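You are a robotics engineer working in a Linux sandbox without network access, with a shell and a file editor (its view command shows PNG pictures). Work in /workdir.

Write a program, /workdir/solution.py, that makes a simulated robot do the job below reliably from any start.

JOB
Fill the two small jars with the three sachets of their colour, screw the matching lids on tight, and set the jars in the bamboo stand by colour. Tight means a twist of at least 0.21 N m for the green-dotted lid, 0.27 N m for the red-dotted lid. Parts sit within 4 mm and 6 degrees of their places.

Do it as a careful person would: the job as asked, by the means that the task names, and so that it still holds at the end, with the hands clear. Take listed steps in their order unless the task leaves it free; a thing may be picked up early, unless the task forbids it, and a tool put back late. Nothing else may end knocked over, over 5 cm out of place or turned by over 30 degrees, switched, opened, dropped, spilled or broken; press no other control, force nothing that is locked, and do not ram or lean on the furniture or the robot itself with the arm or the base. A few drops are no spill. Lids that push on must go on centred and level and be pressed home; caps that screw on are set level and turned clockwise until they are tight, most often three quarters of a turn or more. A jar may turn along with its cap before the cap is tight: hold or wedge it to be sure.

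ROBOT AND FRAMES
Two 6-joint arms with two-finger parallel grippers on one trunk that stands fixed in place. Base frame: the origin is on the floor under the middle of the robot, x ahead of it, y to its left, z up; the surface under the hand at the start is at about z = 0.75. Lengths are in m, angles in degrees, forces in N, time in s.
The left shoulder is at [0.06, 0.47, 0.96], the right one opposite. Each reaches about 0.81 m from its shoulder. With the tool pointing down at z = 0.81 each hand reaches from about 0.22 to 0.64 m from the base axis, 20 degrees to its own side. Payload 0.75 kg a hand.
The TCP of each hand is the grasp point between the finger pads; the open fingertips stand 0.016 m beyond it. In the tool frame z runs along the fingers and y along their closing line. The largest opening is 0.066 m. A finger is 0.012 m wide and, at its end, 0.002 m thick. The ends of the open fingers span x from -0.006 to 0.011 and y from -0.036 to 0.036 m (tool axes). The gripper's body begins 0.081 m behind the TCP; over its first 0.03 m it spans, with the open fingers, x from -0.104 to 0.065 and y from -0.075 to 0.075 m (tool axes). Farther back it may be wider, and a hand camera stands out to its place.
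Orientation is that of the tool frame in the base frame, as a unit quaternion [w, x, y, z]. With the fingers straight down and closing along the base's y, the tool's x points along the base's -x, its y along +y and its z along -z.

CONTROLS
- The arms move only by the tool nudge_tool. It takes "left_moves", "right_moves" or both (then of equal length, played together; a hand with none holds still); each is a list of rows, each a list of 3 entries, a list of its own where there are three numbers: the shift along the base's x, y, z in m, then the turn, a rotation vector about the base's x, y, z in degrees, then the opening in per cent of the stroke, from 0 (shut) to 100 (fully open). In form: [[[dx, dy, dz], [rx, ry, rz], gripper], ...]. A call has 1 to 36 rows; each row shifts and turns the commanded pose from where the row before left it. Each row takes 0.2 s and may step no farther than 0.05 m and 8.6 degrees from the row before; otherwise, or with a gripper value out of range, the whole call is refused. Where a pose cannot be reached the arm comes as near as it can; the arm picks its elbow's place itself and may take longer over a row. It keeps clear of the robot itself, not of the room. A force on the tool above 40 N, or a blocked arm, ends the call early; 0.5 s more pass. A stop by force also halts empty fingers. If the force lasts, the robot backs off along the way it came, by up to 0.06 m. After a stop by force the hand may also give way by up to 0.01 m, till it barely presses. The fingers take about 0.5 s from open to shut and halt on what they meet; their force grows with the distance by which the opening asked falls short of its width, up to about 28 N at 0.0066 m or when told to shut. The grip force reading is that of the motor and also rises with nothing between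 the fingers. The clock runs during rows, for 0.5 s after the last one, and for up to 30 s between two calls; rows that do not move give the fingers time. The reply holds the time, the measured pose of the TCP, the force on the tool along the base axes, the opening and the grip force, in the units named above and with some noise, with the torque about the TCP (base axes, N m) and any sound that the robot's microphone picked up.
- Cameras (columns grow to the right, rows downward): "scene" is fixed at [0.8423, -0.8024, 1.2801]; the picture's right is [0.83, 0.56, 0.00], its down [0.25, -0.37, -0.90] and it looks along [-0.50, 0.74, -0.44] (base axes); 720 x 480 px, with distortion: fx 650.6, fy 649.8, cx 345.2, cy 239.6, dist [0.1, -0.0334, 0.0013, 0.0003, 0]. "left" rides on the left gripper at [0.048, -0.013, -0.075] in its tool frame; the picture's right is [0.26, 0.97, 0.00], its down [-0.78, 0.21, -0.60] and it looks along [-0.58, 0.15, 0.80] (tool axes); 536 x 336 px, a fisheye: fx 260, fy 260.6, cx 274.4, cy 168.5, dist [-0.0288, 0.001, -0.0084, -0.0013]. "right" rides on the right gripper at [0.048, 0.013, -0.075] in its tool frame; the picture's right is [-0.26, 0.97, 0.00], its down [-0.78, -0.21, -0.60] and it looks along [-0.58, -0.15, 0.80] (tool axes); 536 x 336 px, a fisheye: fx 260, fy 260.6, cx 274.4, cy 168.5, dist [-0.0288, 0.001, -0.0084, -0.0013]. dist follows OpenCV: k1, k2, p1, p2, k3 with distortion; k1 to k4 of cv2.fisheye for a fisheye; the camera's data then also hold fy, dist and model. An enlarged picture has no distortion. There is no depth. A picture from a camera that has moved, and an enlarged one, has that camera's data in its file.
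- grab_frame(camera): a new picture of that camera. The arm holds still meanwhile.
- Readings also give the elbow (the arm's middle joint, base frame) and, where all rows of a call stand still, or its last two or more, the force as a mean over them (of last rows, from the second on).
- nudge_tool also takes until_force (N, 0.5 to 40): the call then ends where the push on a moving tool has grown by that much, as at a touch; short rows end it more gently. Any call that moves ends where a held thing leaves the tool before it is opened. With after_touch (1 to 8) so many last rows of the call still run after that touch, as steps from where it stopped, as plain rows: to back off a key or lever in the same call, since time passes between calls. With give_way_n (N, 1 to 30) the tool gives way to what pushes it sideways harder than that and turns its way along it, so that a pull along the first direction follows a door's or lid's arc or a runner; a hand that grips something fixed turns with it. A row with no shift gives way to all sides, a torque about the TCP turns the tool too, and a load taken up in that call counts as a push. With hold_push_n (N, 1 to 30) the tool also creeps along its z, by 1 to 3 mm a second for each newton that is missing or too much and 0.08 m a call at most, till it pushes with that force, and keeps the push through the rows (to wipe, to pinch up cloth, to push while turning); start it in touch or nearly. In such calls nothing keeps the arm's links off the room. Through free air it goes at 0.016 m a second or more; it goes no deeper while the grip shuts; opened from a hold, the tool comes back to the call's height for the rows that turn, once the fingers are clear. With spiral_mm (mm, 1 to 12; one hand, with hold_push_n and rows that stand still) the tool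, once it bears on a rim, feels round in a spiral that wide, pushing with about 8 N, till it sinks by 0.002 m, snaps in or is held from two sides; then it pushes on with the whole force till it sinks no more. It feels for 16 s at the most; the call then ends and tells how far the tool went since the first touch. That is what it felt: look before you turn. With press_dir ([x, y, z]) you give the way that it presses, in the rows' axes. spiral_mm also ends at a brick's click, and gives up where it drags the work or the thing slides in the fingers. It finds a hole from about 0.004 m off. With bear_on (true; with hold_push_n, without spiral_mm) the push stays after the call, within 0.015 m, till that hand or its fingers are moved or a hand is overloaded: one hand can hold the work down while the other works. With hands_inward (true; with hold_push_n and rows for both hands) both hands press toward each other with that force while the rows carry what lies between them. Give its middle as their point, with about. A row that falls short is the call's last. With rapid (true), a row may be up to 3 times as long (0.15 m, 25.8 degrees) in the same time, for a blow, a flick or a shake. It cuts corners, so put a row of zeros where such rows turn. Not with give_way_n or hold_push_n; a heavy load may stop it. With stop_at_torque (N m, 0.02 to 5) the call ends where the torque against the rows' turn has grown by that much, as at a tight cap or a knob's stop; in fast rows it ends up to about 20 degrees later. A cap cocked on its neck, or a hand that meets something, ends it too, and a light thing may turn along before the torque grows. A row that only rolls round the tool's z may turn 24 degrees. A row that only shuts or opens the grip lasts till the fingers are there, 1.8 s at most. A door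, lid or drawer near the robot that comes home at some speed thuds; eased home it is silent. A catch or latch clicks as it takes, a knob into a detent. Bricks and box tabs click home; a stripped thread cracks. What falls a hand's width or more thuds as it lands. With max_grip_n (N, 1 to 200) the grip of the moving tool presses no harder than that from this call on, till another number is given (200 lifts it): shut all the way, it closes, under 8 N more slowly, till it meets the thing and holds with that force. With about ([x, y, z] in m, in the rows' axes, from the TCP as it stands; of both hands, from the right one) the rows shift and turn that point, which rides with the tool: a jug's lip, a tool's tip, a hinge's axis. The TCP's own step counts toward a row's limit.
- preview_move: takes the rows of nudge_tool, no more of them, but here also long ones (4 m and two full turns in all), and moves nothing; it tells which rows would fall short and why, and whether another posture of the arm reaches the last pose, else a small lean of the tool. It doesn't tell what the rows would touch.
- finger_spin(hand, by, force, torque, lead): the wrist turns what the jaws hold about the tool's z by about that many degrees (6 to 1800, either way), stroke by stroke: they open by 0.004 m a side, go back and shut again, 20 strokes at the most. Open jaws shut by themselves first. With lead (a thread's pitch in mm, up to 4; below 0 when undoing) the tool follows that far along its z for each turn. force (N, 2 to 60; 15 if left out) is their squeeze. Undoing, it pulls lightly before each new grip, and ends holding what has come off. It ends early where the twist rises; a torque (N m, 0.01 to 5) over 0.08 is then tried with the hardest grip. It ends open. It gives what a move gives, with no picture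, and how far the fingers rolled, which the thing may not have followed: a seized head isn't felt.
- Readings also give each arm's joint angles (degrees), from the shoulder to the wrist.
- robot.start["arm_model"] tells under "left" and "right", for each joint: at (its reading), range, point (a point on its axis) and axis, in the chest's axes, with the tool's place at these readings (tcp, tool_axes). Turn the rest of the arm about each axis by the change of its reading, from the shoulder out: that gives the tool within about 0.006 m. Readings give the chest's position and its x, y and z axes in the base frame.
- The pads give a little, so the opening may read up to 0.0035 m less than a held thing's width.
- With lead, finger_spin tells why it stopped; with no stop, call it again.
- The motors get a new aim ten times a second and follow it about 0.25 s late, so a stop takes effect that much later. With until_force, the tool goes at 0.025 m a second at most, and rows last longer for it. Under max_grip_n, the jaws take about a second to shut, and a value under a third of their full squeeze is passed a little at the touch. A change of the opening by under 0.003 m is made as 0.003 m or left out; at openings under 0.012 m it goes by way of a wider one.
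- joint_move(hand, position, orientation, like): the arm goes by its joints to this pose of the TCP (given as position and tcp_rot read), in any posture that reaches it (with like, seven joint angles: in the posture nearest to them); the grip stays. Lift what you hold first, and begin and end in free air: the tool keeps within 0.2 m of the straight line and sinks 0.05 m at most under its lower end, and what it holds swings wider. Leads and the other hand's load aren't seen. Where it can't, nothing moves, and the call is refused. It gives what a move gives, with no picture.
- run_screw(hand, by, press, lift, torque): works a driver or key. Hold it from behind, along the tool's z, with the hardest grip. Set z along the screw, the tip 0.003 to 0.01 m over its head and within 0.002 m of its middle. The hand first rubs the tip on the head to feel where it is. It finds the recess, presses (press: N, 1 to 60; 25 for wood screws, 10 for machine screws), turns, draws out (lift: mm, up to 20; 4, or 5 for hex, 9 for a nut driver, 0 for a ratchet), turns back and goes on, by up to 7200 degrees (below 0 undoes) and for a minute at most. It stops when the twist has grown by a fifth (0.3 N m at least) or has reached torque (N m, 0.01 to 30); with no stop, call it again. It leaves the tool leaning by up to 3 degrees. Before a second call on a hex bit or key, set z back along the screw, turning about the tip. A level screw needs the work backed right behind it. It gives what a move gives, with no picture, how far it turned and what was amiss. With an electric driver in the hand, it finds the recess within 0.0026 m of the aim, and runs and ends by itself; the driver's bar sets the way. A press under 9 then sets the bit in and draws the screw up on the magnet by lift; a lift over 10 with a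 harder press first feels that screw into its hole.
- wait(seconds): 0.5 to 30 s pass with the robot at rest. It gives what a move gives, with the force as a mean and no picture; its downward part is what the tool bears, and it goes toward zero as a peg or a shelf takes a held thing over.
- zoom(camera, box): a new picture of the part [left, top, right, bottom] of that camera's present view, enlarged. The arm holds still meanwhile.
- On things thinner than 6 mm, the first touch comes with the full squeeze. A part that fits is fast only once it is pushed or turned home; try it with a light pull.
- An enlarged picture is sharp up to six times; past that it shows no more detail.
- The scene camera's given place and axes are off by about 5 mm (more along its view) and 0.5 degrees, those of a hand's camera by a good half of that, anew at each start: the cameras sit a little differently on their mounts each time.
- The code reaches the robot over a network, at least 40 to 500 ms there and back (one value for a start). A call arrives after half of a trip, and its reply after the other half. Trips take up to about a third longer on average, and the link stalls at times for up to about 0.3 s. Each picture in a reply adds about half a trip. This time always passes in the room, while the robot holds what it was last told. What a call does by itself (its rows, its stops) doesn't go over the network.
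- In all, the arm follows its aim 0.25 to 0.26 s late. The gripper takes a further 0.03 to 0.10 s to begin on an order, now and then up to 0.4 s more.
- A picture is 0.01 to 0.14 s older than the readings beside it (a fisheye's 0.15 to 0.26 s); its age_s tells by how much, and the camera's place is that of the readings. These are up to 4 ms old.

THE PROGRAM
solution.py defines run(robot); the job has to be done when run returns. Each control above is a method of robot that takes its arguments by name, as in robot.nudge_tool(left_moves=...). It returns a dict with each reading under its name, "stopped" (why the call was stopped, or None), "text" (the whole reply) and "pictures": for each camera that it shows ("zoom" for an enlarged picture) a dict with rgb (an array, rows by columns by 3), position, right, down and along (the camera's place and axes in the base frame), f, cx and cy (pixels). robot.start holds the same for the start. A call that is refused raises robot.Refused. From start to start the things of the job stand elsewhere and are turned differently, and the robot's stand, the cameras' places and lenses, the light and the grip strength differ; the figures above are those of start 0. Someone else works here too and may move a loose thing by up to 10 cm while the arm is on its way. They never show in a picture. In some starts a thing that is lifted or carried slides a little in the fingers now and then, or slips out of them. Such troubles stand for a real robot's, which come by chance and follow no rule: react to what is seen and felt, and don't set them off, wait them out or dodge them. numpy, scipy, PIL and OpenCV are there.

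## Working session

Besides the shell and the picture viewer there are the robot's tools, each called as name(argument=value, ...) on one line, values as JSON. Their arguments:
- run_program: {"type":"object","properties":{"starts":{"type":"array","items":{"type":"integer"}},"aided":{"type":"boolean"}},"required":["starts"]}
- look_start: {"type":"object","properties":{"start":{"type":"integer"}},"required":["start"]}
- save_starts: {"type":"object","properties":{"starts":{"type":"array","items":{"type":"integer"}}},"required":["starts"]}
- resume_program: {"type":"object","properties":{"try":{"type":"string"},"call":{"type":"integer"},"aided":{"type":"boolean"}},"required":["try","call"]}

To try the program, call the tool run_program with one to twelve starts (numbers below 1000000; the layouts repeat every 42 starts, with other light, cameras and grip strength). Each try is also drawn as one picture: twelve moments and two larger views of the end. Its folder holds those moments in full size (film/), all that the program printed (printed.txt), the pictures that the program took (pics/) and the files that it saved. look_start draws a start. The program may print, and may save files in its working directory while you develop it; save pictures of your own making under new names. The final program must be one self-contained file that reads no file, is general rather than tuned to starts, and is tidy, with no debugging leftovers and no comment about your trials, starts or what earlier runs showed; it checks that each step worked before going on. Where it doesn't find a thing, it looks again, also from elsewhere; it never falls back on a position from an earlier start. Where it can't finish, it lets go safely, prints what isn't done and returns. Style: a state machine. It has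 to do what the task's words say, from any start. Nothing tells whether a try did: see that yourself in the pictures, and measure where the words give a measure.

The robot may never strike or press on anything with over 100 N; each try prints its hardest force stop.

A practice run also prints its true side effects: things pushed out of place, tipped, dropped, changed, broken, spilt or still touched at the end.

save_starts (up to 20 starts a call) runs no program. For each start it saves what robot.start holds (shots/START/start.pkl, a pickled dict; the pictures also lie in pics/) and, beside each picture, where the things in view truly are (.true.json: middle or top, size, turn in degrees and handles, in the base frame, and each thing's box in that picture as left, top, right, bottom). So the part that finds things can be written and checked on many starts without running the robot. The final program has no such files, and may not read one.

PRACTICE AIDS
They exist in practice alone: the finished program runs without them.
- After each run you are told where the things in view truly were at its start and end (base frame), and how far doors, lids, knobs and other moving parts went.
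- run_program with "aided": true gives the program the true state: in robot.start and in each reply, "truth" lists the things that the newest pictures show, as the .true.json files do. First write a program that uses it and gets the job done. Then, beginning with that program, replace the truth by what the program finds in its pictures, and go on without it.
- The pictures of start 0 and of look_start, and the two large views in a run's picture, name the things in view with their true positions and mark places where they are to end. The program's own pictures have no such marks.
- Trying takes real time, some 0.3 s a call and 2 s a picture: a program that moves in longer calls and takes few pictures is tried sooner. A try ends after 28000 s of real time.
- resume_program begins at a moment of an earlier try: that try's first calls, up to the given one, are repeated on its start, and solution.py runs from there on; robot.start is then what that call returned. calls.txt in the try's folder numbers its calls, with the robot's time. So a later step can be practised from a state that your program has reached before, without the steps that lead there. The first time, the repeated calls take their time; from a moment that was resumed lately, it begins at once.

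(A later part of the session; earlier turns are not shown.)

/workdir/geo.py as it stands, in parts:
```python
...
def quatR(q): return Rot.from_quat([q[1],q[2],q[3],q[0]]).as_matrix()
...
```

```bash
cd /workdir
mkdir -p src; cat > src/00_base.py <<'E'
"""Fill two jars with tea sachets, screw their lids on and set them in the stand."""
import cv2
import numpy as np
from scipy.optimize import least_squares

DEG = np.pi / 180
MM = 0.001
X, Y, Z = np.eye(3)
COLOURS = ("green", "red")

TABLE = 0.75
JAR_RADIUS, JAR_HEIGHT = 0.029, 0.134
BAND_LOW, BAND_HIGH = 0.060, 0.096
LID_RADIUS, LID_HEIGHT, DOT_RADIUS, DOT_HEIGHT = 0.030, 0.016, 0.015, 0.0155
STAND_SIZE, WELL_OFFSET = (0.176, 0.084, 0.024), 0.047
FELT_RADIUS, FELT_HEIGHT, LIP_RADIUS, LIP_HEIGHT = 0.026, 0.0065, 0.0305, 0.023
STROKE = 0.066


class Trouble(Exception):
    """A step did not work out."""


# ---------------------------------------------------------------- geometry

def unit(v):
    return v / np.maximum(np.linalg.norm(v, axis=-1, keepdims=True), 1e-12)


def rot(vector):
    return cv2.Rodrigues(np.asarray(vector, float))[0]


def rotvec(matrix):
    skew = np.array([matrix[2, 1] - matrix[1, 2], matrix[0, 2] - matrix[2, 0], matrix[1, 0] - matrix[0, 1]]) / 2
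    angle = np.arctan2(np.linalg.norm(skew), (np.trace(matrix) - 1) / 2)
    return unit(skew) * angle if angle < 3 else cv2.Rodrigues(np.ascontiguousarray(matrix))[0].ravel()


def frame(position=(0, 0, 0), axes=np.eye(3)):
    pose = np.eye(4)
    pose[:3, :3], pose[:3, 3] = axes, position
    return pose


def twist(six):
    return frame(six[:3], rot(six[3:]))


def inverse(pose):
    return frame(-pose[:3, :3].T @ pose[:3, 3], pose[:3, :3].T)


def apply(pose, points):
    return np.asarray(points) @ pose[:3, :3].T + pose[:3, 3]


def shifted(pose, shift):
    return frame(pose[:3, 3] + shift, pose[:3, :3])


def difference(to, start):
    """Shift and turn, along the base axes, that lead from one pose to another."""
    return np.r_[to[:3, 3] - start[:3, 3], rotvec(to[:3, :3] @ start[:3, :3].T)]


def between(start, to, share):
    step = difference(to, start) * share
    return frame(start[:3, 3] + step[:3], rot(step[3:]) @ start[:3, :3])


def wrap(angle, period=2 * np.pi):
    return (angle + period / 2) % period - period / 2


def heading(vector):
    return np.arctan2(vector[1], vector[0])


def level(angle):
    return np.array([np.cos(angle), np.sin(angle), 0])


def tilt(pose):
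    return np.arccos(np.clip(pose[2, 2], -1, 1))


def on_table(xy, yaw=0.0):
    return frame((xy[0], xy[1], TABLE), rot(Z * yaw))


def tool_axes(yaw, pitch=0.0, roll=0.0):
    """Fingers down and the camera facing yaw, then swung up that way by pitch and rolled."""
    return rot(Z * yaw) @ rot(-Y * pitch) @ np.diag([-1.0, 1, -1]) @ rot(Z * roll)


def ring(count):
    angles = (np.arange(count) + 0.5) * 2 * np.pi / count
    return np.stack([np.cos(angles), np.sin(angles), np.zeros(count)], 1)


E
cat > src/10_picture.py <<'E'
# ---------------------------------------------------------------- pictures

class Picture:
    """An image with its lens and with the camera's pose in the base frame."""

    def __init__(self, data):
        self.rgb = np.asarray(data["rgb"], np.float32)
        self.size = np.array(self.rgb.shape[1::-1])
        self.focal = np.array([data["f"], data.get("fy", data["f"])])
        self.centre = np.array([data["cx"], data["cy"]])
        self.model, self.dist = data.get("model"), data.get("dist")
        u, _, v = np.linalg.svd(np.array([data["right"], data["down"], data["along"]], float).T)
        self.pose = frame(data["position"], u @ v)
        self.joints = None
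        self._maps = {}

    @property
    def eye(self):
        return self.pose[:3, 3]

    def _stretch(self, radius):
        k, square = self.dist, radius ** 2
        if self.model == "fisheye":
            return 1 + square * (k[0] + square * (k[1] + square * (k[2] + square * k[3])))
        return 1 + square * (k[0] + square * (k[1] + square * k[4])) if self.model else 1

    def pixels(self, points):
        local = (np.asarray(points) - self.eye) @ self.pose[:3, :3]
        aside = np.hypot(local[..., 0], local[..., 1]) + 1e-12
        angle = np.minimum(np.arctan2(aside, local[..., 2]), 1.4 if self.model != "radial" else 0.9)
        radius = angle if self.model == "fisheye" else np.tan(angle)
        return local[..., :2] * (radius * self._stretch(radius) / aside)[..., None] * self.focal + self.centre

    def rays(self, pixels):
        plane = (np.asarray(pixels, float) - self.centre) / self.focal
        radius = seen = np.linalg.norm(plane, axis=-1) + 1e-12
        for _ in range(8):
            radius = seen / self._stretch(radius)
        angle = radius if self.model == "fisheye" else np.arctan(radius)
        local = np.concatenate([plane * (np.sin(angle) / seen)[..., None], np.cos(angle)[..., None]], -1)
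        return local @ self.pose[:3, :3].T

    def on_plane(self, pixels, height):
        rays = self.rays(pixels)
        return self.eye + rays * ((height - self.eye[2]) / np.minimum(rays[..., 2], -0.02))[..., None]

    def contains(self, pixels, margin=1):
        return np.all((pixels >= margin) & (pixels <= self.size - 1 - margin), axis=-1)

    def map(self, kind):
        """How much each pixel looks like a kind of surface, from 0 to 1."""
        if kind not in self._maps:
            red, green, blue = np.moveaxis(np.log(cv2.GaussianBlur(self.rgb, (0, 0), 0.9) + 10), -1, 0)
            if kind == "red":
                value = (red - green - np.maximum(green - blue, 0) - 0.1) / 0.5
            elif kind == "green":
                value = (np.minimum(green - red, green - blue) - 0.03) / 0.3
            else:
                value = (np.log(105) - np.maximum(red, np.maximum(green, blue))) / 0.5
            self._maps[kind] = np.clip(value, 0, 1).astype(np.float32)
        return self._maps[kind]

    def sample(self, kind, pixels):
        image = self.rgb if kind == "rgb" else self.map(kind)
        flat = np.asarray(pixels, np.float32).reshape(-1, 2)
        grid = np.resize(flat, (-(-len(flat) // 512), 512, 2))
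        values = cv2.remap(image, grid, None, cv2.INTER_LINEAR)
        return values.reshape((-1,) + image.shape[2:])[:len(flat)].reshape(np.shape(pixels)[:-1] + image.shape[2:])

    def blobs(self, kind, least=12):
        """Middles of the patches of one kind of surface, the largest first."""
        _, _, stats, middles = cv2.connectedComponentsWithStats((self.map(kind) > 0.5).astype(np.uint8))
        areas = stats[1:, cv2.CC_STAT_AREA]
        return [middles[1 + i] for i in np.argsort(-areas) if areas[i] >= least]


E
cat > src/20_shapes.py <<'E'
# ---------------------------------------------------------------- outlines of things
# An outline is made for an eye given in the thing's own frame, whose origin is the middle of its foot.
# It lists (kind of surface, points on that surface's visible edge, directions leading off the surface).

def lid_outline(colour):
    def outline(eye):
        return [(colour, ring(72) * DOT_RADIUS + Z * DOT_HEIGHT, ring(72))]
    return outline


def jar_outline(colour):
    def outline(eye):
        facing = heading(eye)
        half = np.arccos(min(1, JAR_RADIUS / max(np.hypot(*eye[:2]), 1e-6)))
        arc = np.array([level(facing + a) for a in np.linspace(-0.9, 0.9, 40) * half]) * JAR_RADIUS
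        points, outward = [arc + Z * BAND_LOW, arc + Z * BAND_HIGH], [np.tile(-Z, (40, 1)), np.tile(Z, (40, 1))]
        heights = np.linspace(BAND_LOW + 3 * MM, BAND_HIGH - 3 * MM, 12)
        for side in (level(facing - half), level(facing + half)):
            points.append(side * JAR_RADIUS + np.outer(heights, Z))
            outward.append(np.tile(side, (12, 1)))
        return [(colour, np.concatenate(points), np.concatenate(outward))]
    return outline


def well_centre(colour):
    return X * (WELL_OFFSET if colour == "red" else -WELL_OFFSET)


def stand_outline(eye):
    parts = []
    for colour in COLOURS:
        centre, points, outward = well_centre(colour), [], []
        circles = ((FELT_RADIUS, FELT_HEIGHT), (LIP_RADIUS, LIP_HEIGHT))
        for (radius, height), (other_radius, other_height) in (circles, circles[::-1]):
            edge = centre + ring(60) * radius + Z * height
            crossing = eye + (edge - eye) * (other_height - eye[2]) / (height - eye[2])
            seen = np.linalg.norm((crossing - centre)[:, :2], axis=1) < other_radius - MM
            points.append(edge[seen])
            outward.append(ring(60)[seen])
        parts.append((colour, np.concatenate(points), np.concatenate(outward)))
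    return parts


def match(picture, outline, pose, reach, step=2 * MM):
    """Slide an outline over the table round a pose; give the best pose and its score from 0 to 1."""
    line = np.arange(-reach, reach + step / 2, step)
    shifts = np.stack(np.meshgrid(line, line, [0.0]), -1).reshape(-1, 1, 3)
    scores = []
    for kind, points, outward in outline(apply(inverse(pose), picture.eye)):
        if len(points):
            inside, outside = (
                picture.sample(kind, picture.pixels(apply(pose, (points + outward * gap)[::2]) + shifts))
                for gap in (-1.5 * step, 1.5 * step))
            scores.append(inside - outside)
    if not scores:
        return pose, 0.0
    scores = np.concatenate(scores, 1).mean(1)
    return shifted(pose, shifts[scores.argmax(), 0]), float(scores.max())


def find_edges(picture, kind, pixels, normals, reach):
    """Where a surface ends along each normal, to a fraction of a pixel, and whether it plainly does."""
    steps = np.arange(-reach - 3, reach + 4.0)
    profile = picture.sample(kind, pixels[:, None] + normals[:, None] * steps[:, None])
    drop = profile[:, :-6] + profile[:, 1:-5] + profile[:, 2:-4] - profile[:, 4:-2] - profile[:, 5:-1] - profile[:, 6:]
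    best = (drop * (1 - 0.3 * (steps[3:-3] / reach) ** 2)).argmax(1)
    found = pixels + normals * steps[3:-3][best, None]
    fine = np.linspace(-4, 4, 17)
    colours = picture.sample("rgb", found[:, None] + normals[:, None] * fine[:, None])
    near, far = colours[:, :3].mean(1), colours[:, -3:].mean(1)
    share = np.einsum("ijk,ik->ij", colours - far[:, None], near - far) / (np.sum((near - far) ** 2, 1)[:, None] + 1)
    found += normals * (np.clip(share, 0, 1).sum(1) * 0.5 - 4.25)[:, None]
    return found, (drop.max(1) > 0.75) & picture.contains(found, 4)


class Sighting:
    """A thing's pose fitted to its edges in one picture."""

    def __init__(self, picture, outline, pose, spread=(0.02,) * 3 + (0.1,) * 3, reaches=(10, 5, 3)):
        self.picture, self.pose, self.cover = picture, pose, 0.0
        prior = 1 / np.asarray(spread)
        for reach in reaches:
            points, found, normals, total = self._edges(outline, reach)
            if len(points) < 12:
                self.cover = 0.0
                return
            start = self.pose

            def misses(step):
                return np.sum((picture.pixels(apply(start @ twist(step), points)) - found) * normals, 1)

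            step, scale = np.zeros(6), max(reach / 5, 0.5)
            for turn in range(8):
                miss = misses(step)
                slopes = np.stack([(misses(step + d) - miss) / 1e-5 for d in np.eye(6) * 1e-5], 1)
                weights = 1 / (1 + (miss / (scale * max(1, 4 - turn))) ** 2) / scale ** 2
                drift = inverse(pose) @ start @ twist(step)
                self.information = slopes.T @ (slopes * weights[:, None]) + np.diag(prior ** 2)
                pull = slopes.T @ (miss * weights) + prior ** 2 * np.r_[drift[:3, 3], rotvec(drift[:3, :3])]
                step -= np.linalg.solve(self.information, pull)
            self.pose = start @ twist(step)
            self.cover = np.sum(np.abs(misses(step)) < 1.2) / total
        self.in_camera = inverse(picture.pose) @ self.pose

    def _edges(self, outline, reach):
        picture, rows, total = self.picture, [], 0
        for kind, points, outward in outline(apply(inverse(self.pose), picture.eye)):
            if len(points) < 3:
                continue
            pixels = picture.pixels(apply(self.pose, points))
            away = picture.pixels(apply(self.pose, points + outward * MM)) - pixels
            ahead, behind = np.roll(pixels, -1, 0) - pixels, pixels - np.roll(pixels, 1, 0)
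            lengths = np.linalg.norm([ahead, behind], axis=2)
            along = np.where((lengths[0] < lengths[1])[:, None], ahead, behind)
            along = np.where((lengths.max(0) < 1.3 * lengths.min(0))[:, None], ahead + behind, along)
            normals = unit(along[:, ::-1] * [1, -1])
            normals *= np.sign(np.sum(normals * away, 1))[:, None]
            found, plain = find_edges(picture, kind, pixels, normals, reach)
            rows.append(np.concatenate([points, found, normals], 1)[plain])
            total += len(points)
        rows = np.concatenate(rows) if rows else np.zeros((0, 7))
        return rows[:, :3], rows[:, 3:5], rows[:, 5:], total


E
cat > src/30_arm.py <<'E'
# ---------------------------------------------------------------- arms

class Arm:
    """One arm with its camera. Poses are true ones: the readings corrected by the calibration."""

    LOW = np.array([-170, -100, 10, -170, -100, -170]) * DEG
    HIGH = np.array([170, 68, 170, 170, 122, 170]) * DEG
    SLACK = np.array([0.2, 1.05, 0.53, 0.3, 0.33, 0.08]) * DEG

    def __init__(self, robot, side):
        self.robot, self.side = robot, side
        self.reading = robot.start
        model = robot.start["arm_model"][side]
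        points = np.array(model["point"])
        chest = np.array(robot.start["chest position"])
        self.shoulder = chest + points[1]
        self.upper = np.linalg.norm(points[3] - points[1])
        self.fore = np.linalg.norm(points[5] - points[3])
        self.hand = np.linalg.norm(model["tcp"] - points[5])
        self.crank = np.arccos((points[3] - points[1])[2] / self.upper) - model["at"][1] * DEG
        self.signs = np.array([1, 1, 1, 1, 1, 1] if side == "right" else [-1, 1, 1, -1, 1, -1])
        self.lens = Picture(robot.start["pictures"][side])
        self.mount = inverse(frame(chest + model["tcp"], np.array(model["tool_axes"]).T)) @ self.lens.pose
        self.calibration = np.zeros(15)
        self.grip = 100.0
        self._take(robot.start)
        self.command = self.forward(self.joints)
        self.lag = np.stack([np.zeros(6), self.SLACK], 1)
        self.lag_doubt = np.array([np.diag([0.5 * DEG, 0.25 * w + 0.05 * DEG]) ** 2 for w in self.SLACK])

    # -- kinematics

    def links(self, q):
        """Elbow, wrist and tool pose at these joint angles."""
        waist = rot(Z * q[0])
        elbow = self.shoulder + waist @ rot(Y * (q[1] + self.crank)) @ Z * self.upper
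        forearm = waist @ rot(Y * (q[1] + q[2] - np.pi / 2))
        wrist = elbow + forearm[:, 0] * self.fore
        hand = forearm @ rot(X * q[3]) @ rot(Y * q[4]) @ rot(X * q[5])
        return elbow, wrist, frame(wrist + hand[:, 0] * self.hand, hand @ rot(Y * np.pi / 2))

    def forward(self, q):
        return self.links(q)[2]

    def solve(self, pose, near=None):
        """Joint angles for a tool pose, stretched toward it if it is too far."""
        to_wrist = pose[:3, 3] - pose[:3, 2] * self.hand - self.shoulder
        span = min(np.linalg.norm(to_wrist), self.upper + self.fore - 1e-6)
        lift = np.arccos(np.clip((self.upper ** 2 + span ** 2 - self.fore ** 2) / (2 * self.upper * span), -1, 1))
        bend = np.arccos(np.clip((span ** 2 - self.upper ** 2 - self.fore ** 2) / (2 * self.upper * self.fore), -1, 1))
        q = np.zeros(6)
        q[0] = heading(to_wrist)
        q[1] = np.arctan2(np.hypot(*to_wrist[:2]), to_wrist[2]) - lift - self.crank
        q[2] = bend + self.crank
        m = (rot(Z * q[0]) @ rot(Y * (q[1] + q[2] - np.pi / 2))).T @ pose[:3, :3] @ rot(-Y * np.pi / 2)
        q[3:] = np.arctan2(m[1, 0], -m[2, 0]), np.arccos(np.clip(m[0, 0], -1, 1)), np.arctan2(m[0, 1], m[0, 2])
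        if abs(wrap(q[3] - (0 if near is None else near[3]))) > np.pi / 2:
            q[3:] = wrap(q[3] + np.pi), -q[4], wrap(q[5] + np.pi)
        return q if near is None else near + wrap(q - near)

    def joint_errors(self, q, calibration=None):
        """Offsets of the joints, and their sag under the arm's own weight."""
        c = self.calibration if calibration is None else calibration
        upper, fore, hand = np.sin(q[1] + self.crank), np.sin(q[1] + q[2]), np.sin(q[1] + q[2] + q[4])
        return c[:6] + np.array([0, c[12] * (upper + 0.5 * fore + 0.1 * hand), c[13] * (fore + 0.2 * hand), 0,
                                 c[14] * hand, 0])

    def true_tool(self, q, calibration=None):
        return self.forward(q + self.joint_errors(q, calibration))

    def true_mount(self, calibration=None):
        c = self.calibration if calibration is None else calibration
        return self.mount @ twist(c[6:12])

    def joints_for(self, pose, near=None):
        q = self.solve(pose, near)
        return q - self.joint_errors(q - self.joint_errors(q))

    def reaches(self, pose, spare=0.008):
        span = np.linalg.norm(pose[:3, 3] - pose[:3, 2] * self.hand - self.shoulder)
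        q = self.joints_for(pose)
        return span < self.upper + self.fore - spare and np.all((q > self.LOW) & (q < self.HIGH))

    def bearing(self, point):
        return heading(point[:2] - self.shoulder[:2])

    @property
    def pose(self):
        return self.true_tool(self.joints)

    @property
    def opening(self):
        return self.reading[self.side + "_opening"]

    @property
    def force(self):
        return np.array(self.reading[self.side + "_force"])

    # -- motion

    def _take(self, reply):
        self.reading = reply
        w, *v = unit(np.array(reply[self.side + "_tcp_rot"]))
        pose = frame(reply[self.side + "_position"], rot(unit(np.array(v)) * 2 * np.arctan2(np.linalg.norm(v), w)))
        angles = np.delete(reply[self.side + "_joint angles"], 2) * DEG * self.signs
        self.joints = self.solve(pose, angles) if abs(angles[4]) > 10 * DEG and angles[2] > 25 * DEG else angles

    def call(self, control, **arguments):
        self._take(getattr(self.robot, control)(**arguments))
        return self.reading

    def _learn_lag(self, before, ways):
        """Follow how far each joint trails its command: a bias, and friction against its way."""
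        moved = self.joints - before
        seen = self.solve(self.command, self.joints) - self.joints
        for j in range(6):
            self.lag_doubt[j, 0, 0] += (0.03 * DEG) ** 2 + (0.01 * np.linalg.norm(moved)) ** 2
            if ways[j] and ways[j] * moved[j] > 0.15 * DEG:
                h = np.array([1, ways[j]])
                gain = self.lag_doubt[j] @ h / (h @ self.lag_doubt[j] @ h + (0.1 * DEG) ** 2)
                self.lag[j] += gain * (seen[j] - h @ self.lag[j])
                self.lag_doubt[j] -= np.outer(gain, h @ self.lag_doubt[j])
            else:
                bias, slack = self.lag[j]
                self.lag[j, 0] = np.clip(bias, seen[j] - slack - 0.1 * DEG, seen[j] + slack + 0.1 * DEG)

    def follow(self, path, **options):
        """Lead the tool through a list of poses, one a row, making up for the joints' lag."""
        before = q = self.joints
        aim, ways, poses = self.solve(self.command, q), np.zeros(6), []
        for pose in path:
            goal = self.joints_for(pose, q)
            moving = np.abs(goal - q) > 0.06 * DEG
            ways = np.where(moving, np.sign(goal - q), ways)
            q = np.where(moving, goal, q)
            aim = np.where(moving, q + self.lag[:, 0] + ways * self.lag[:, 1], aim)
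            poses.append(self.forward(aim))
        stop = self.send(poses, **options)
        if not stop:
            self._learn_lag(before, ways)
        return stop

    def send(self, poses, **options):
        """Command poses as they are. Tells why the arm was stopped, if it was."""
        rows = []
        for pose in poses:
            step = difference(pose, self.command)
            count = int(max(np.linalg.norm(step[:3]) / 0.049, np.linalg.norm(step[3:]) / (8.5 * DEG))) + 1
            rows += [[(step[:3] / count).tolist(), (step[3:] / count / DEG).tolist(), self.grip]] * count
            self.command = pose
        for first in range(0, len(rows), 36):
            reply = self.call("nudge_tool", **{self.side + "_moves": rows[first:first + 36]}, **options)
            if reply["stopped"]:
                self.resume()
                return reply["stopped"]
        return None

    def resume(self):
        """After a stop the command starts anew from about where the tool is."""
        self.command = self.forward(self.joints)
        self.lag[:, 0] = 0
        self.lag_doubt[:, 0, 0] += (0.5 * DEG) ** 2

    def line(self, start, goal, speed):
        step = difference(goal, start)
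        count = int(max(np.linalg.norm(step[:3]) / (0.2 * speed), np.linalg.norm(step[3:]) / (7 * DEG)) * 1.3) + 1
        shares = np.arange(1, count + 1) / count
        shares = shares - 0.3 * np.sin(2 * np.pi * shares) / (2 * np.pi)
        return [between(start, goal, share) for share in shares]

    def move(self, *goals, speed=0.18, within=None, **options):
        """Go through the goals in straight lines; with within, trim the last till it is met that nearly."""
        path, start = [], self.pose
        for goal in goals:
            path += self.line(start, goal, speed)
            start = goal
        stop = self.follow(path, **options)
        for _ in range(5 if within else 0):
            miss = difference(start, self.pose)
            if stop or max(np.linalg.norm(miss[:3]), np.linalg.norm(miss[3:]) * 0.1) < within:
                break
            stop = self.follow([start] * 2, **options)
        return stop

    def set_grip(self, width, force=None):
        self.grip = float(np.clip(100 * width / STROKE, 0, 100))
        return self.send([self.command] * 3, **({"max_grip_n": force} if force else {}))

    # -- camera

    def _picture(self, data):
        picture = Picture(data)
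        picture.joints = self.solve(picture.pose @ inverse(self.mount), self.joints)
        picture.pose = self.true_tool(picture.joints) @ self.true_mount()
        return picture

    def look(self):
        return self._picture(self.robot.grab_frame(camera=self.side)["pictures"][self.side])

    def zoom(self, point, radius):
        """An enlarged picture of a ball round a point, as far as the camera has it in view."""
        self.lens.pose = self.pose @ self.true_mount()
        middle = self.lens.pixels(point)
        half = np.clip(self.lens.focal[0] * radius / np.linalg.norm(point - self.lens.eye), 40, 150)
        middle = np.clip(middle, half, self.lens.size - half)
        box = np.clip(np.r_[middle - half, middle + half], 0, np.tile(self.lens.size, 2))
        return self._picture(self.robot.zoom(camera=self.side, box=box.tolist())["pictures"]["zoom"])


E
cat > src/dev.py <<'E'
# ---- development only
import pickle, sys, traceback
np.set_printoptions(suppress=True, linewidth=200, precision=2)
class Tap:
    def __init__(s, robot):
        s._r = robot; s.start = robot.start; s.Refused = robot.Refused; s.log = []; s.npic = 3
    def __getattr__(s, name):
        f = getattr(s._r, name)
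        def g(**k):
            r = f(**k)
            s.log.append((name, k, {a: ({c: {x: y for x, y in p.items() if x != 'rgb'} for c, p in b.items()} if a == 'pictures' else b) for a, b in r.items()}))
            return r
        return g
    def save(s):
        pickle.dump(s.log, open('log.pkl', 'wb'))
        pickle.dump({k: v for k, v in s.start.items()}, open('start.pkl', 'wb'))
def dev_run(robot, body):
    import contextlib
    tap = Tap(robot)
    with open('out.txt', 'w') as f, contextlib.redirect_stdout(f):
        try: body(tap)
        except BaseException: traceback.print_exc(file=f); print(traceback.format_exc()[-300:], file=sys.stderr)
        finally: tap.save()
def truth(robot, name): return [t for t in robot.start['truth'] if name in t['name']]
def show(arm, goal, tag=''):
    d = difference(arm.pose, goal); r = arm.reading
    print(tag, arm.side, 't', r['time_s'], 'n', len(arm.robot.log), 'miss', d[:3] * 1000, d[3:] / DEG, 'F', r[arm.side + '_force'], 'T', r[arm.side + '_wrist_torque'], 'open', arm.opening, r[arm.side + '_grasp_force'], r['stopped'] or '')
E
cat > body.py <<'E'
def body(robot):
    L,R=Arm(robot,'left'),Arm(robot,'right')
    lids=[np.array(t['centre']) for t in truth(robot,'lid')]
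    jars=[np.array(t['centre']) for t in truth(robot,'small jar')]
    st=truth(robot,'stand')[0]; sc=np.array(st['centre']); rack=np.array(truth(robot,'rack')[0]['centre'])
    marks=[]
    def shoot(a,things):
        a.lens.pose=a.pose@a.true_mount()
        for n,P,rad in things:
            if a.lens.contains(a.lens.pixels(P),15):
                p=a.zoom(P,rad); marks.append((a.side,n,P,p.joints,len(robot.log)))
    th=[('lid',lids[0],0.05),('lid',lids[1],0.05),('stand',sc,0.11),('jar',jars[0],0.09),('jar',jars[1],0.09)]
    for a,x,y in((L,0.36,0.3),(R,0.38,-0.25)):
        g=frame((x,y,1.0),tool_axes(0)); a.move(g,within=MM); show(a,g)
        for w in (0.066,0.04,0.014,0.066):
            a.set_grip(w)
            for s in(-1,1):
                p=a.zoom(apply(a.pose,[0.002,s*a.opening/2,0.008]),0.02); marks.append((a.side,'finger',(s,a.opening),p.joints,len(robot.log)))
    mid=(lids[0]+lids[1]+sc)/3
    for (dx,dy,z,yaw,pitch) in [(-0.02,0,1.0,0,0),(-0.06,0,0.96,80,0),(-0.06,0,0.96,-30,0),(0.0,-0.05,0.98,20,-20),(-0.07,0,0.98,50,15),(0.05,0.05,1.0,100,-10),(0.08,0.08,0.96,60,20),(-0.07,-0.03,0.90,10,0),(-0.07,-0.03,0.86,10,0),(-0.02,0,1.0,0,0)]:
        g=frame((mid[0]+dx,mid[1]+dy,z),tool_axes(yaw*DEG,pitch*DEG))
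        if not R.reaches(g): continue
        R.move(g); show(R,g,'first'); R.move(g,within=0.7*MM); show(R,g,'trim '); shoot(R,th)
    R.move(frame((0.3,-0.4,1.05),tool_axes(0)))
    th=[('stand',sc,0.11),('rack',rack+Z*0.04,0.13),('jar',jars[1],0.09)]
    for (x,y,z,yaw,pitch) in [(0.35,0.05,1.0,-50,0),(0.35,0.05,1.0,-90,0),(0.33,0.1,0.98,-10,-10),(0.3,0.05,1.0,-40,-15),(0.38,0.2,1.0,-90,0),(0.38,0.0,0.98,-60,20),(0.3,0.14,0.98,0,0)]:
        g=frame((x,y,z),tool_axes(yaw*DEG,pitch*DEG))
        if not L.reaches(g): continue
        L.move(g); show(L,g,'first'); L.move(g,within=0.7*MM); show(L,g,'trim '); shoot(L,th)
    print(L.lag/DEG,R.lag/DEG)
    pickle.dump(marks,open('marks.pkl','wb'))
def run(robot): dev_run(robot,body)
E
cat > build.sh <<'E'
#!/bin/bash
cat src/[0-9]*.py "$@" > solution.py; cat src/[0-9]*.py > lib.py; python3 -m py_compile solution.py
E
chmod +x build.sh; ./build.sh src/dev.py body.py; python3 - <<'E'
from lib import *
import pickle
class Rb: pass
for st in (0,27):
  r=Rb(); r.start=pickle.load(open(f'shots/{st}/start.pkl','rb'))
  for s in('left','right'):
    a=Arm(r,s); print(np.round(a.joints/DEG,2), r.start['arm_model'][s]['at'], a.upper,a.fore,a.hand,a.crank/DEG, a.mount[:3,3])
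E
```

```text
[-53.46  25.03  57.75  -0.19  97.93 -53.37] [53.5, 25.03, 0.0, 57.72, 0.09, 97.98, 53.37] 0.30582753309667854 0.2999700818415063 0.19971627374853557 11.230442770461242 [ 0.0486707  -0.01239264 -0.07382869]
[20.57 11.54 87.53  0.09 81.5  20.44] [20.6, 11.55, 0.0, 87.48, 0.09, 81.61, 20.45] 0.3058785706779734 0.2999522295299703 0.19971166716043406 11.239451973950077 [ 0.04813663  0.01259358 -0.07434079]
[4.243e+01 3.350e+00 9.984e+01 7.000e-02 7.876e+01 4.230e+01] [-42.5, 3.33, 0.0, 99.77, -0.04, 78.92, -42.43] 0.305817756188224 0.29997986599103615 0.19972070498573752 11.227310957709486 [ 0.04853674 -0.01294625 -0.07369284]
[5.216e+01 1.822e+01 6.755e+01 1.000e-02 9.497e+01 5.204e+01] [52.14, 18.24, 0.0, 67.44, 0.09, 95.09, 51.99] 0.3058568619468917 0.30000941651888197 0.19971812636813915 11.22355865311049 [ 0.04783124  0.01287356 -0.07450811]
```

```bash
cd /workdir; python3 - <<'E'
from lib import *
import pickle
np.set_printoptions(suppress=True,linewidth=200,precision=4)
from geo import quatR
for st in (2,4,11):
  log=pickle.load(open(f'runs/004_start{st}/log.pkl','rb')); out={'left':[],'right':[]}
  for i,(n,k,r) in enumerate(log):
    if n=='grab_frame':
        h=k['camera']; p=log[i-1][2]; c=r['pictures'][h]
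        T=frame(p[h+'_position'],quatR(p[h+'_tcp_rot'])); C=frame(c['position'],np.array([c['right'],c['down'],c['along']]).T)
        M=inverse(T)@C; out[h].append(np.r_[M[:3,3]*1000,M[:3,0],M[:3,2]])
  for h in out: print(st,h,np.mean(out[h],0),np.std(out[h],0)[[0,1,2,6]])
  print(log[i][2].keys())
class Rb: pass
for s in('left','right'):
  o=[]
  for st in range(40):
    r=Rb(); r.start=pickle.load(open(f'shots/{st}/start.pkl','rb')); M=Arm(r,s).mount; o.append(np.r_[M[:3,3]*1000,M[:3,0],M[:3,2]])
  print(s,np.mean(o,0),np.std(o,0))
E
```

```text
2 left [ 48.6564 -12.3881 -74.1993   0.2559   0.9667  -0.0007  -0.5761   0.1531   0.803 ] [0.1782 0.1885 0.1056 0.0008]
2 right [ 48.3716  12.5333 -74.6885  -0.2554   0.9668  -0.0008  -0.5773  -0.1518   0.8023] [0.1783 0.1946 0.135  0.0008]
dict_keys(['stopped', 'text', '6.02 times; it has an f, cx and cy of its own', 'truth', 'pictures'])
4 left [ 47.493  -12.662  -74.0484   0.2568   0.9665   0.0013  -0.5774   0.1523   0.8021] [0.3019 0.3636 0.0903 0.0011]
4 right [ 48.3202  13.1038 -74.6976  -0.2549   0.967    0.0014  -0.5765  -0.1532   0.8026] [0.1955 0.2266 0.1333 0.0006]
dict_keys(['stopped', 'text', '5.14 times; it has an f, cx and cy of its own', 'truth', 'pictures'])
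11 left [ 48.4495 -13.596  -73.8269   0.2562   0.9666  -0.0001  -0.5775   0.1532   0.8019] [0.1778 0.0243 0.1102 0.0012]
11 right [ 47.8019  12.6068 -74.7486  -0.254    0.9672   0.0003  -0.5776  -0.1519   0.8021] [0.192  0.3116 0.221  0.0007]
dict_keys(['stopped', 'text', '5.74 times; it has an f, cx and cy of its own', 'truth', 'pictures'])
left [ 48.0444 -12.9444 -73.9572   0.2561   0.9667   0.0002  -0.5766   0.1526   0.8026] [0.5729 0.5287 0.22   0.001  0.0003 0.0009 0.0007 0.0009 0.0005]
right [ 48.3077  12.8162 -74.6637  -0.2559   0.9667   0.0002  -0.5767  -0.1528   0.8025] [0.404  0.2987 0.1239 0.001  0.0003 0.0009 0.0008 0.0009 0.0006]
```

run_program(starts=[2,12,21,34], aided=true)

```text
start 2: the program ran to its end; ended at 197 s after 191 calls; force stops 0; side effects: none; picture: runs/006_start2/film.png
truly, at the start (base frame, m): bamboo jar stand middle [0.472, -0.125, 0.762], turned 147.0 degrees; small jar middle [0.501, -0.362, 0.817], turned 7.0 degrees; slim tea sachet middle [0.362, 0.201, 0.816], turned -85.0 degrees; slim tea sachet middle [0.371, 0.09, 0.816], turned -85.0 degrees; slim tea sachet middle [0.41, 0.149, 0.816], turned -85.0 degrees; small jar middle [0.495, -0.266, 0.817], turned 0.0 degrees; slim tea sachet middle [0.367, 0.146, 0.816], turned -85.0 degrees; slim tea sachet middle [0.406, 0.205, 0.816], turned -85.0 degrees; slim tea sachet middle [0.415, 0.094, 0.816], turned -85.0 degrees; green-dotted lid middle [0.345, -0.265, 0.758], turned -90.0 degrees; red-dotted lid middle [0.337, -0.35, 0.758], turned -96.0 degrees; sachet rack middle [0.389, 0.147, 0.775], turned -85.0 degrees; kitchen scale tare button middle [0.557, 0.04, 0.769], slid to -0.0 (shut 0.0, open 0.002); kitchen scale middle [0.64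, 0.1, 0.759], turned -87.0 degrees
truly, at the end (base frame, m): bamboo jar stand middle [0.472, -0.125, 0.762], turned 147.0 degrees; small jar middle [0.501, -0.362, 0.817], turned 7.0 degrees; slim tea sachet middle [0.362, 0.201, 0.816], turned -85.0 degrees; slim tea sachet middle [0.371, 0.09, 0.816], turned -85.0 degrees; slim tea sachet middle [0.41, 0.149, 0.816], turned -85.0 degrees; small jar middle [0.495, -0.266, 0.817], turned 0.0 degrees; slim tea sachet middle [0.367, 0.146, 0.816], turned -85.0 degrees; slim tea sachet middle [0.406, 0.205, 0.816], turned -85.0 degrees; slim tea sachet middle [0.415, 0.094, 0.816], turned -85.0 degrees; green-dotted lid middle [0.345, -0.265, 0.758], turned -90.0 degrees; red-dotted lid middle [0.337, -0.35, 0.758], turned -96.0 degrees; sachet rack middle [0.389, 0.147, 0.775], turned -85.0 degrees; kitchen scale tare button middle [0.557, 0.04, 0.769], slid to -0.0 (shut 0.0, open 0.002); kitchen scale middle [0.64, 0.1, 0.759], turned -87.0 degrees; cereal bowl middle [0.63, -0.33, 0.784], turned -90.0 degrees
truly, parts that move: kitchen scale tare button slides from 0 (shut) to 2 (open) mm: -0 at the start, -0 to -0 on the way, -0 at the end

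start 12: the program ran to its end; ended at 153 s after 192 calls; force stops 0; side effects: none; picture: runs/006_start12/film.png
truly, at the start (base frame, m): bamboo jar stand middle [0.455, -0.105, 0.762], turned 158.0 degrees; small jar middle [0.511, -0.402, 0.817], turned -91.0 degrees; slim tea sachet middle [0.356, 0.175, 0.816], turned -66.0 degrees; slim tea sachet middle [0.401, 0.072, 0.816], turned -66.0 degrees; slim tea sachet middle [0.419, 0.141, 0.816], turned -66.0 degrees; small jar middle [0.529, -0.283, 0.817], turned 56.0 degrees; slim tea sachet middle [0.379, 0.124, 0.816], turned -66.0 degrees; slim tea sachet middle [0.396, 0.193, 0.816], turned -66.0 degrees; slim tea sachet middle [0.441, 0.09, 0.816], turned -66.0 degrees; green-dotted lid middle [0.408, -0.289, 0.758], turned -91.0 degrees; red-dotted lid middle [0.41, -0.396, 0.758], turned -83.0 degrees; sachet rack middle [0.399, 0.133, 0.775], turned -66.0 degrees; kitchen scale tare button middle [0.607, 0.04, 0.769], slid to -0.0 (shut 0.0, open 0.002)
truly, at the end (base frame, m): bamboo jar stand middle [0.455, -0.105, 0.762], turned 158.0 degrees; small jar middle [0.511, -0.402, 0.817], turned -91.0 degrees; slim tea sachet middle [0.356, 0.175, 0.816], turned -66.0 degrees; slim tea sachet middle [0.401, 0.072, 0.816], turned -66.0 degrees; slim tea sachet middle [0.419, 0.141, 0.816], turned -66.0 degrees; small jar middle [0.529, -0.283, 0.817], turned 56.0 degrees; slim tea sachet middle [0.379, 0.124, 0.816], turned -66.0 degrees; slim tea sachet middle [0.396, 0.193, 0.816], turned -66.0 degrees; slim tea sachet middle [0.441, 0.09, 0.816], turned -66.0 degrees; green-dotted lid middle [0.408, -0.289, 0.758], turned -91.0 degrees; red-dotted lid middle [0.41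, -0.396, 0.758], turned -83.0 degrees; sachet rack middle [0.399, 0.133, 0.775], turned -66.0 degrees; kitchen scale tare button middle [0.607, 0.04, 0.769], slid to -0.0 (shut 0.0, open 0.002)
truly, parts that move: kitchen scale tare button slides from 0 (shut) to 2 (open) mm: -0 at the start, -0 to -0 on the way, -0 at the end; top desk pedestal drawer slides from 0 (shut) to 455 (open) mm: 0 at the start, 0 to 0 on the way, 0 at the end

start 21: the program ran to its end; ended at 166 s after 183 calls; force stops 0; side effects: none; picture: runs/006_start21/film.png
truly, at the start (base frame, m): bamboo jar stand middle [0.584, -0.092, 0.762], turned 79.0 degrees; small jar middle [0.49, -0.3, 0.817], turned -164.0 degrees; slim tea sachet middle [0.342, 0.231, 0.816], turned -94.0 degrees; slim tea sachet middle [0.335, 0.119, 0.816], turned -94.0 degrees; slim tea sachet middle [0.382, 0.172, 0.816], turned -94.0 degrees; small jar middle [0.46, -0.179, 0.817], turned 141.0 degrees; slim tea sachet middle [0.338, 0.175, 0.816], turned -94.0 degrees; slim tea sachet middle [0.386, 0.228, 0.816], turned -94.0 degrees; slim tea sachet middle [0.379, 0.116, 0.816], turned -94.0 degrees; green-dotted lid middle [0.338, -0.216, 0.758], turned -85.0 degrees; red-dotted lid middle [0.389, -0.328, 0.758], turned -72.0 degrees; sachet rack middle [0.36, 0.173, 0.775], turned -94.0 degrees; cereal bowl middle [0.63, -0.28, 0.784], turned -90.0 degrees; kitchen scale tare button middle [0.557, 0.09, 0.769], slid to -0.0 (shut 0.0, open 0.002); kitchen scale middle [0.64, 0.15, 0.759], turned -87.0 degrees
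truly, at the end (base frame, m): bamboo jar stand middle [0.584, -0.092, 0.762], turned 79.0 degrees; small jar middle [0.49, -0.3, 0.817], turned -164.0 degrees; slim tea sachet middle [0.342, 0.231, 0.816], turned -94.0 degrees; slim tea sachet middle [0.335, 0.119, 0.816], turned -94.0 degrees; slim tea sachet middle [0.382, 0.172, 0.816], turned -94.0 degrees; small jar middle [0.46, -0.179, 0.817], turned 141.0 degrees; slim tea sachet middle [0.338, 0.175, 0.816], turned -94.0 degrees; slim tea sachet middle [0.386, 0.228, 0.816], turned -94.0 degrees; slim tea sachet middle [0.379, 0.116, 0.816], turned -94.0 degrees; green-dotted lid middle [0.338, -0.216, 0.758], turned -85.0 degrees; red-dotted lid middle [0.389, -0.328, 0.758], turned -72.0 degrees; sachet rack middle [0.36, 0.173, 0.775], turned -94.0 degrees; kitchen scale tare button middle [0.557, 0.09, 0.769], slid to -0.0 (shut 0.0, open 0.002); kitchen scale middle [0.64, 0.15, 0.759], turned -87.0 degrees
truly, parts that move: kitchen scale tare button slides from 0 (shut) to 2 (open) mm: -0 at the start, -0 to -0 on the way, -0 at the end

start 34: the program ran to its end; ended at 208 s after 188 calls; force stops 0; side effects: none; picture: runs/006_start34/film.png
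truly, at the start (base frame, m): bamboo jar stand middle [0.519, -0.133, 0.762], turned -3.0 degrees; small jar middle [0.475, -0.341, 0.817], turned 125.0 degrees; slim tea sachet middle [0.364, 0.108, 0.816], turned -94.0 degrees; slim tea sachet middle [0.356, -0.004, 0.816], turned -94.0 degrees; slim tea sachet middle [0.404, 0.049, 0.816], turned -94.0 degrees; small jar middle [0.501, -0.247, 0.817], turned -160.0 degrees; slim tea sachet middle [0.36, 0.052, 0.816], turned -94.0 degrees; slim tea sachet middle [0.408, 0.105, 0.816], turned -94.0 degrees; slim tea sachet middle [0.4, -0.007, 0.816], turned -94.0 degrees; green-dotted lid middle [0.326, -0.203, 0.758], turned -88.0 degrees; red-dotted lid middle [0.344, -0.333, 0.758], turned -87.0 degrees; sachet rack middle [0.382, 0.05, 0.775], turned -94.0 degrees; kitchen scale tare button middle [0.557, 0.09, 0.769], slid to -0.0 (shut 0.0, open 0.002); cereal bowl middle [0.63, -0.28, 0.784], turned -90.0 degrees; kitchen scale middle [0.64, 0.15, 0.759], turned -87.0 degrees
truly, at the end (base frame, m): bamboo jar stand middle [0.519, -0.133, 0.762], turned -3.0 degrees; small jar middle [0.475, -0.341, 0.817], turned 125.0 degrees; slim tea sachet middle [0.364, 0.108, 0.816], turned -94.0 degrees; slim tea sachet middle [0.356, -0.004, 0.816], turned -94.0 degrees; slim tea sachet middle [0.404, 0.049, 0.816], turned -94.0 degrees; small jar middle [0.501, -0.247, 0.817], turned -160.0 degrees; slim tea sachet middle [0.36, 0.052, 0.816], turned -94.0 degrees; slim tea sachet middle [0.408, 0.105, 0.816], turned -94.0 degrees; slim tea sachet middle [0.4, -0.007, 0.816], turned -94.0 degrees; green-dotted lid middle [0.326, -0.203, 0.758], turned -88.0 degrees; red-dotted lid middle [0.344, -0.333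, 0.758], turned -87.0 degrees; sachet rack middle [0.382, 0.05, 0.775], turned -94.0 degrees; kitchen scale tare button middle [0.557, 0.09, 0.769], slid to -0.0 (shut 0.0, open 0.002); kitchen scale middle [0.64, 0.15, 0.759], turned -87.0 degrees; cereal bowl middle [0.63, -0.28, 0.784], turned -90.0 degrees
truly, parts that move: kitchen scale tare button slides from 0 (shut) to 2 (open) mm: -0 at the start, -0 to -0 on the way, -0 at the end
```

```bash
cd /workdir; ls -d runs/* | tail -4; cat runs/006_start12/out.txt | cut -c1-90
```

```text
runs/006_start12
runs/006_start2
runs/006_start21
runs/006_start34
 left t 1.8 n 1 miss [-0.6  0.3 -0.1] [ 0.11 -0.    0.23] F [10.6, -6.9, 2.5] T [0.12, 0.2
 right t 15.0 n 19 miss [ 0.3 -0.5 -1.3] [-0.11  0.46 -0.  ] F [-8.4, -6.8, -3.7] T [0.23,
first right t 22.5 n 32 miss [-0.43 -0.37 -3.1 ] [-0.    0.    0.11] F [-11.8, -7.1, -3.6]
trim  right t 28.2 n 38 miss [-1.23  0.03 -1.5 ] [-0.23 -0.11 -0.11] F [3.0, 1.7, 5.7] T [
first right t 32.3 n 44 miss [-0.13 -1.27  1.7 ] [ 0.45  1.43 -0.39] F [8.9, 6.0, -0.5] T 
trim  right t 37.0 n 49 miss [-0.43 -0.27 -0.2 ] [-0.01 -0.16 -0.14] F [3.0, 1.4, -4.6] T 
first right t 42.3 n 54 miss [ 1.87  2.33 -0.3 ] [-0.53 -1.99  0.31] F [-3.2, -2.6, -1.6] 
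trim  right t 45.0 n 57 miss [-0.23 -0.57  0.3 ] [-0.22  0.06 -0.02] F [-6.3, -5.8, -1.3] 
first right t 48.1 n 63 miss [-0.13  0.73 -1.8 ] [ 1.1   0.65 -0.57] F [-14.0, -5.1, -4.8]
trim  right t 54.0 n 69 miss [-0.43 -0.37 -2.6 ] [-0.04  0.1  -0.23] F [7.6, 3.1, 4.1] T [
first right t 57.0 n 75 miss [-1.13 -1.27  6.3 ] [0.14 0.08 0.41] F [10.3, 6.3, 2.7] T [-0
trim  right t 60.7 n 79 miss [-0.13  0.63  0.2 ] [-0.04 -0.23 -0.05] F [10.2, 6.6, 1.6] T 
first right t 64.0 n 84 miss [ 0.37  2.53 -8.4 ] [-0.64  0.63 -0.37] F [-15.2, -11.4, -6.3
trim  right t 68.7 n 89 miss [0.27 0.03 0.3 ] [ 0.24 -0.07  0.1 ] F [11.6, 8.7, 1.3] T [-0
first right t 71.5 n 92 miss [-0.83 -1.97  0.2 ] [ 0.17 -0.55  0.2 ] F [15.7, 8.6, 2.0] T 
trim  right t 75.2 n 96 miss [-0.53 -0.17  0.3 ] [-0.01  0.31 -0.  ] F [10.6, 5.9, 0.4] T 
first right t 77.8 n 97 miss [3.77 1.63 5.7 ] [ 0.52 -2.02  0.55] F [9.4, 6.7, -1.7] T [0.
trim  right t 83.5 n 103 miss [ 0.37 -0.77  0.6 ] [ 0.01 -0.11 -0.02] F [-6.2, -2.7, 1.5] 
first right t 85.1 n 109 miss [-0.23 -1.17  0.8 ] [-0.01  0.11 -0.02] F [2.6, 0.9, 4.7] T 
trim  right t 87.8 n 112 miss [-0.03  0.13 -0.1 ] [ 0.   -0.   -0.13] F [-6.5, -5.1, 1.0] 
first right t 90.2 n 118 miss [ 0.77  1.13 -3.4 ] [-0.   -0.11  0.  ] F [-11.1, -6.6, -4.3
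trim  right t 95.9 n 124 miss [-0.23  0.43 -0.5 ] [ 0.   -0.   -0.11] F [8.7, 5.2, 0.4] T 
first left t 101.0 n 131 miss [-1.   2.9 -6.2] [ 0.28  1.14 -0.21] F [-11.2, 15.4, -6.2] T
trim  left t 106.7 n 137 miss [ 0.8 -0.2 -1.2] [-0.15 -0.06 -0.05] F [11.7, -17.7, 5.3] T 
first left t 109.2 n 141 miss [-0.7  0.6  5. ] [0.16 0.16 0.32] F [-3.5, 5.9, -5.4] T [-0.
trim  left t 114.9 n 147 miss [-0.3  0.1 -0.5] [ 0.08  0.08 -0.  ] F [-1.0, 0.1, -1.8] T [
first left t 118.8 n 150 miss [ 2.   1.1 -8.6] [ 0.68 -1.08  0.37] F [12.1, -15.5, 2.6] T 
trim  left t 124.5 n 156 miss [ 1.3 -0.4  0.7] [-0.44 -0.29  0.02] F [-0.1, -1.8, 2.4] T [
first left t 126.8 n 160 miss [-1.5  2.5 -0.7] [0.26 0.41 0.51] F [-11.8, 19.7, -7.3] T [-
trim  left t 127.7 n 161 miss [0.1 0.4 0.2] [ 0.24  0.21 -0.02] F [-10.6, 17.3, -5.6] T [-
first left t 130.7 n 165 miss [ 2.3 -0.6  3. ] [-0.08  1.05 -0.32] F [11.2, -10.8, 2.9] T 
trim  left t 136.4 n 171 miss [-1.1 -0.5  2.5] [-0.32 -0.   -0.  ] F [-6.0, 7.2, -0.5] T [
first left t 139.1 n 175 miss [-2.3  0.4 -1.9] [ 0.05 -0.33 -0.74] F [-8.5, 13.7, -2.7] T 
trim  left t 145.0 n 181 miss [ 0.5  1.  -3.1] [ 0.24 -0.21  0.1 ] F [12.6, -17.8, 3.1] T 
first left t 148.2 n 184 miss [ 2.1 -0.5  6.4] [ 0.23 -1.72  0.  ] F [8.5, -12.8, 0.0] T [
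trim  left t 152.9 n 189 miss [-0.1 -0.2  0.1] [ 0.23 -0.   -0.11] F [8.3, -12.8, 1.9] T [
[[ 0.04  0.19]
 [-0.13  0.97]
 [-0.1   0.2 ]
 [-0.3   0.13]
 [-0.12  0.2 ]
 [ 0.16  0.07]] [[ 0.9   0.13]
 [ 0.49  0.98]
 [ 0.44  0.32]
 [-0.36  0.06]
 [-0.48  0.07]
 [ 0.71  0.03]]
```

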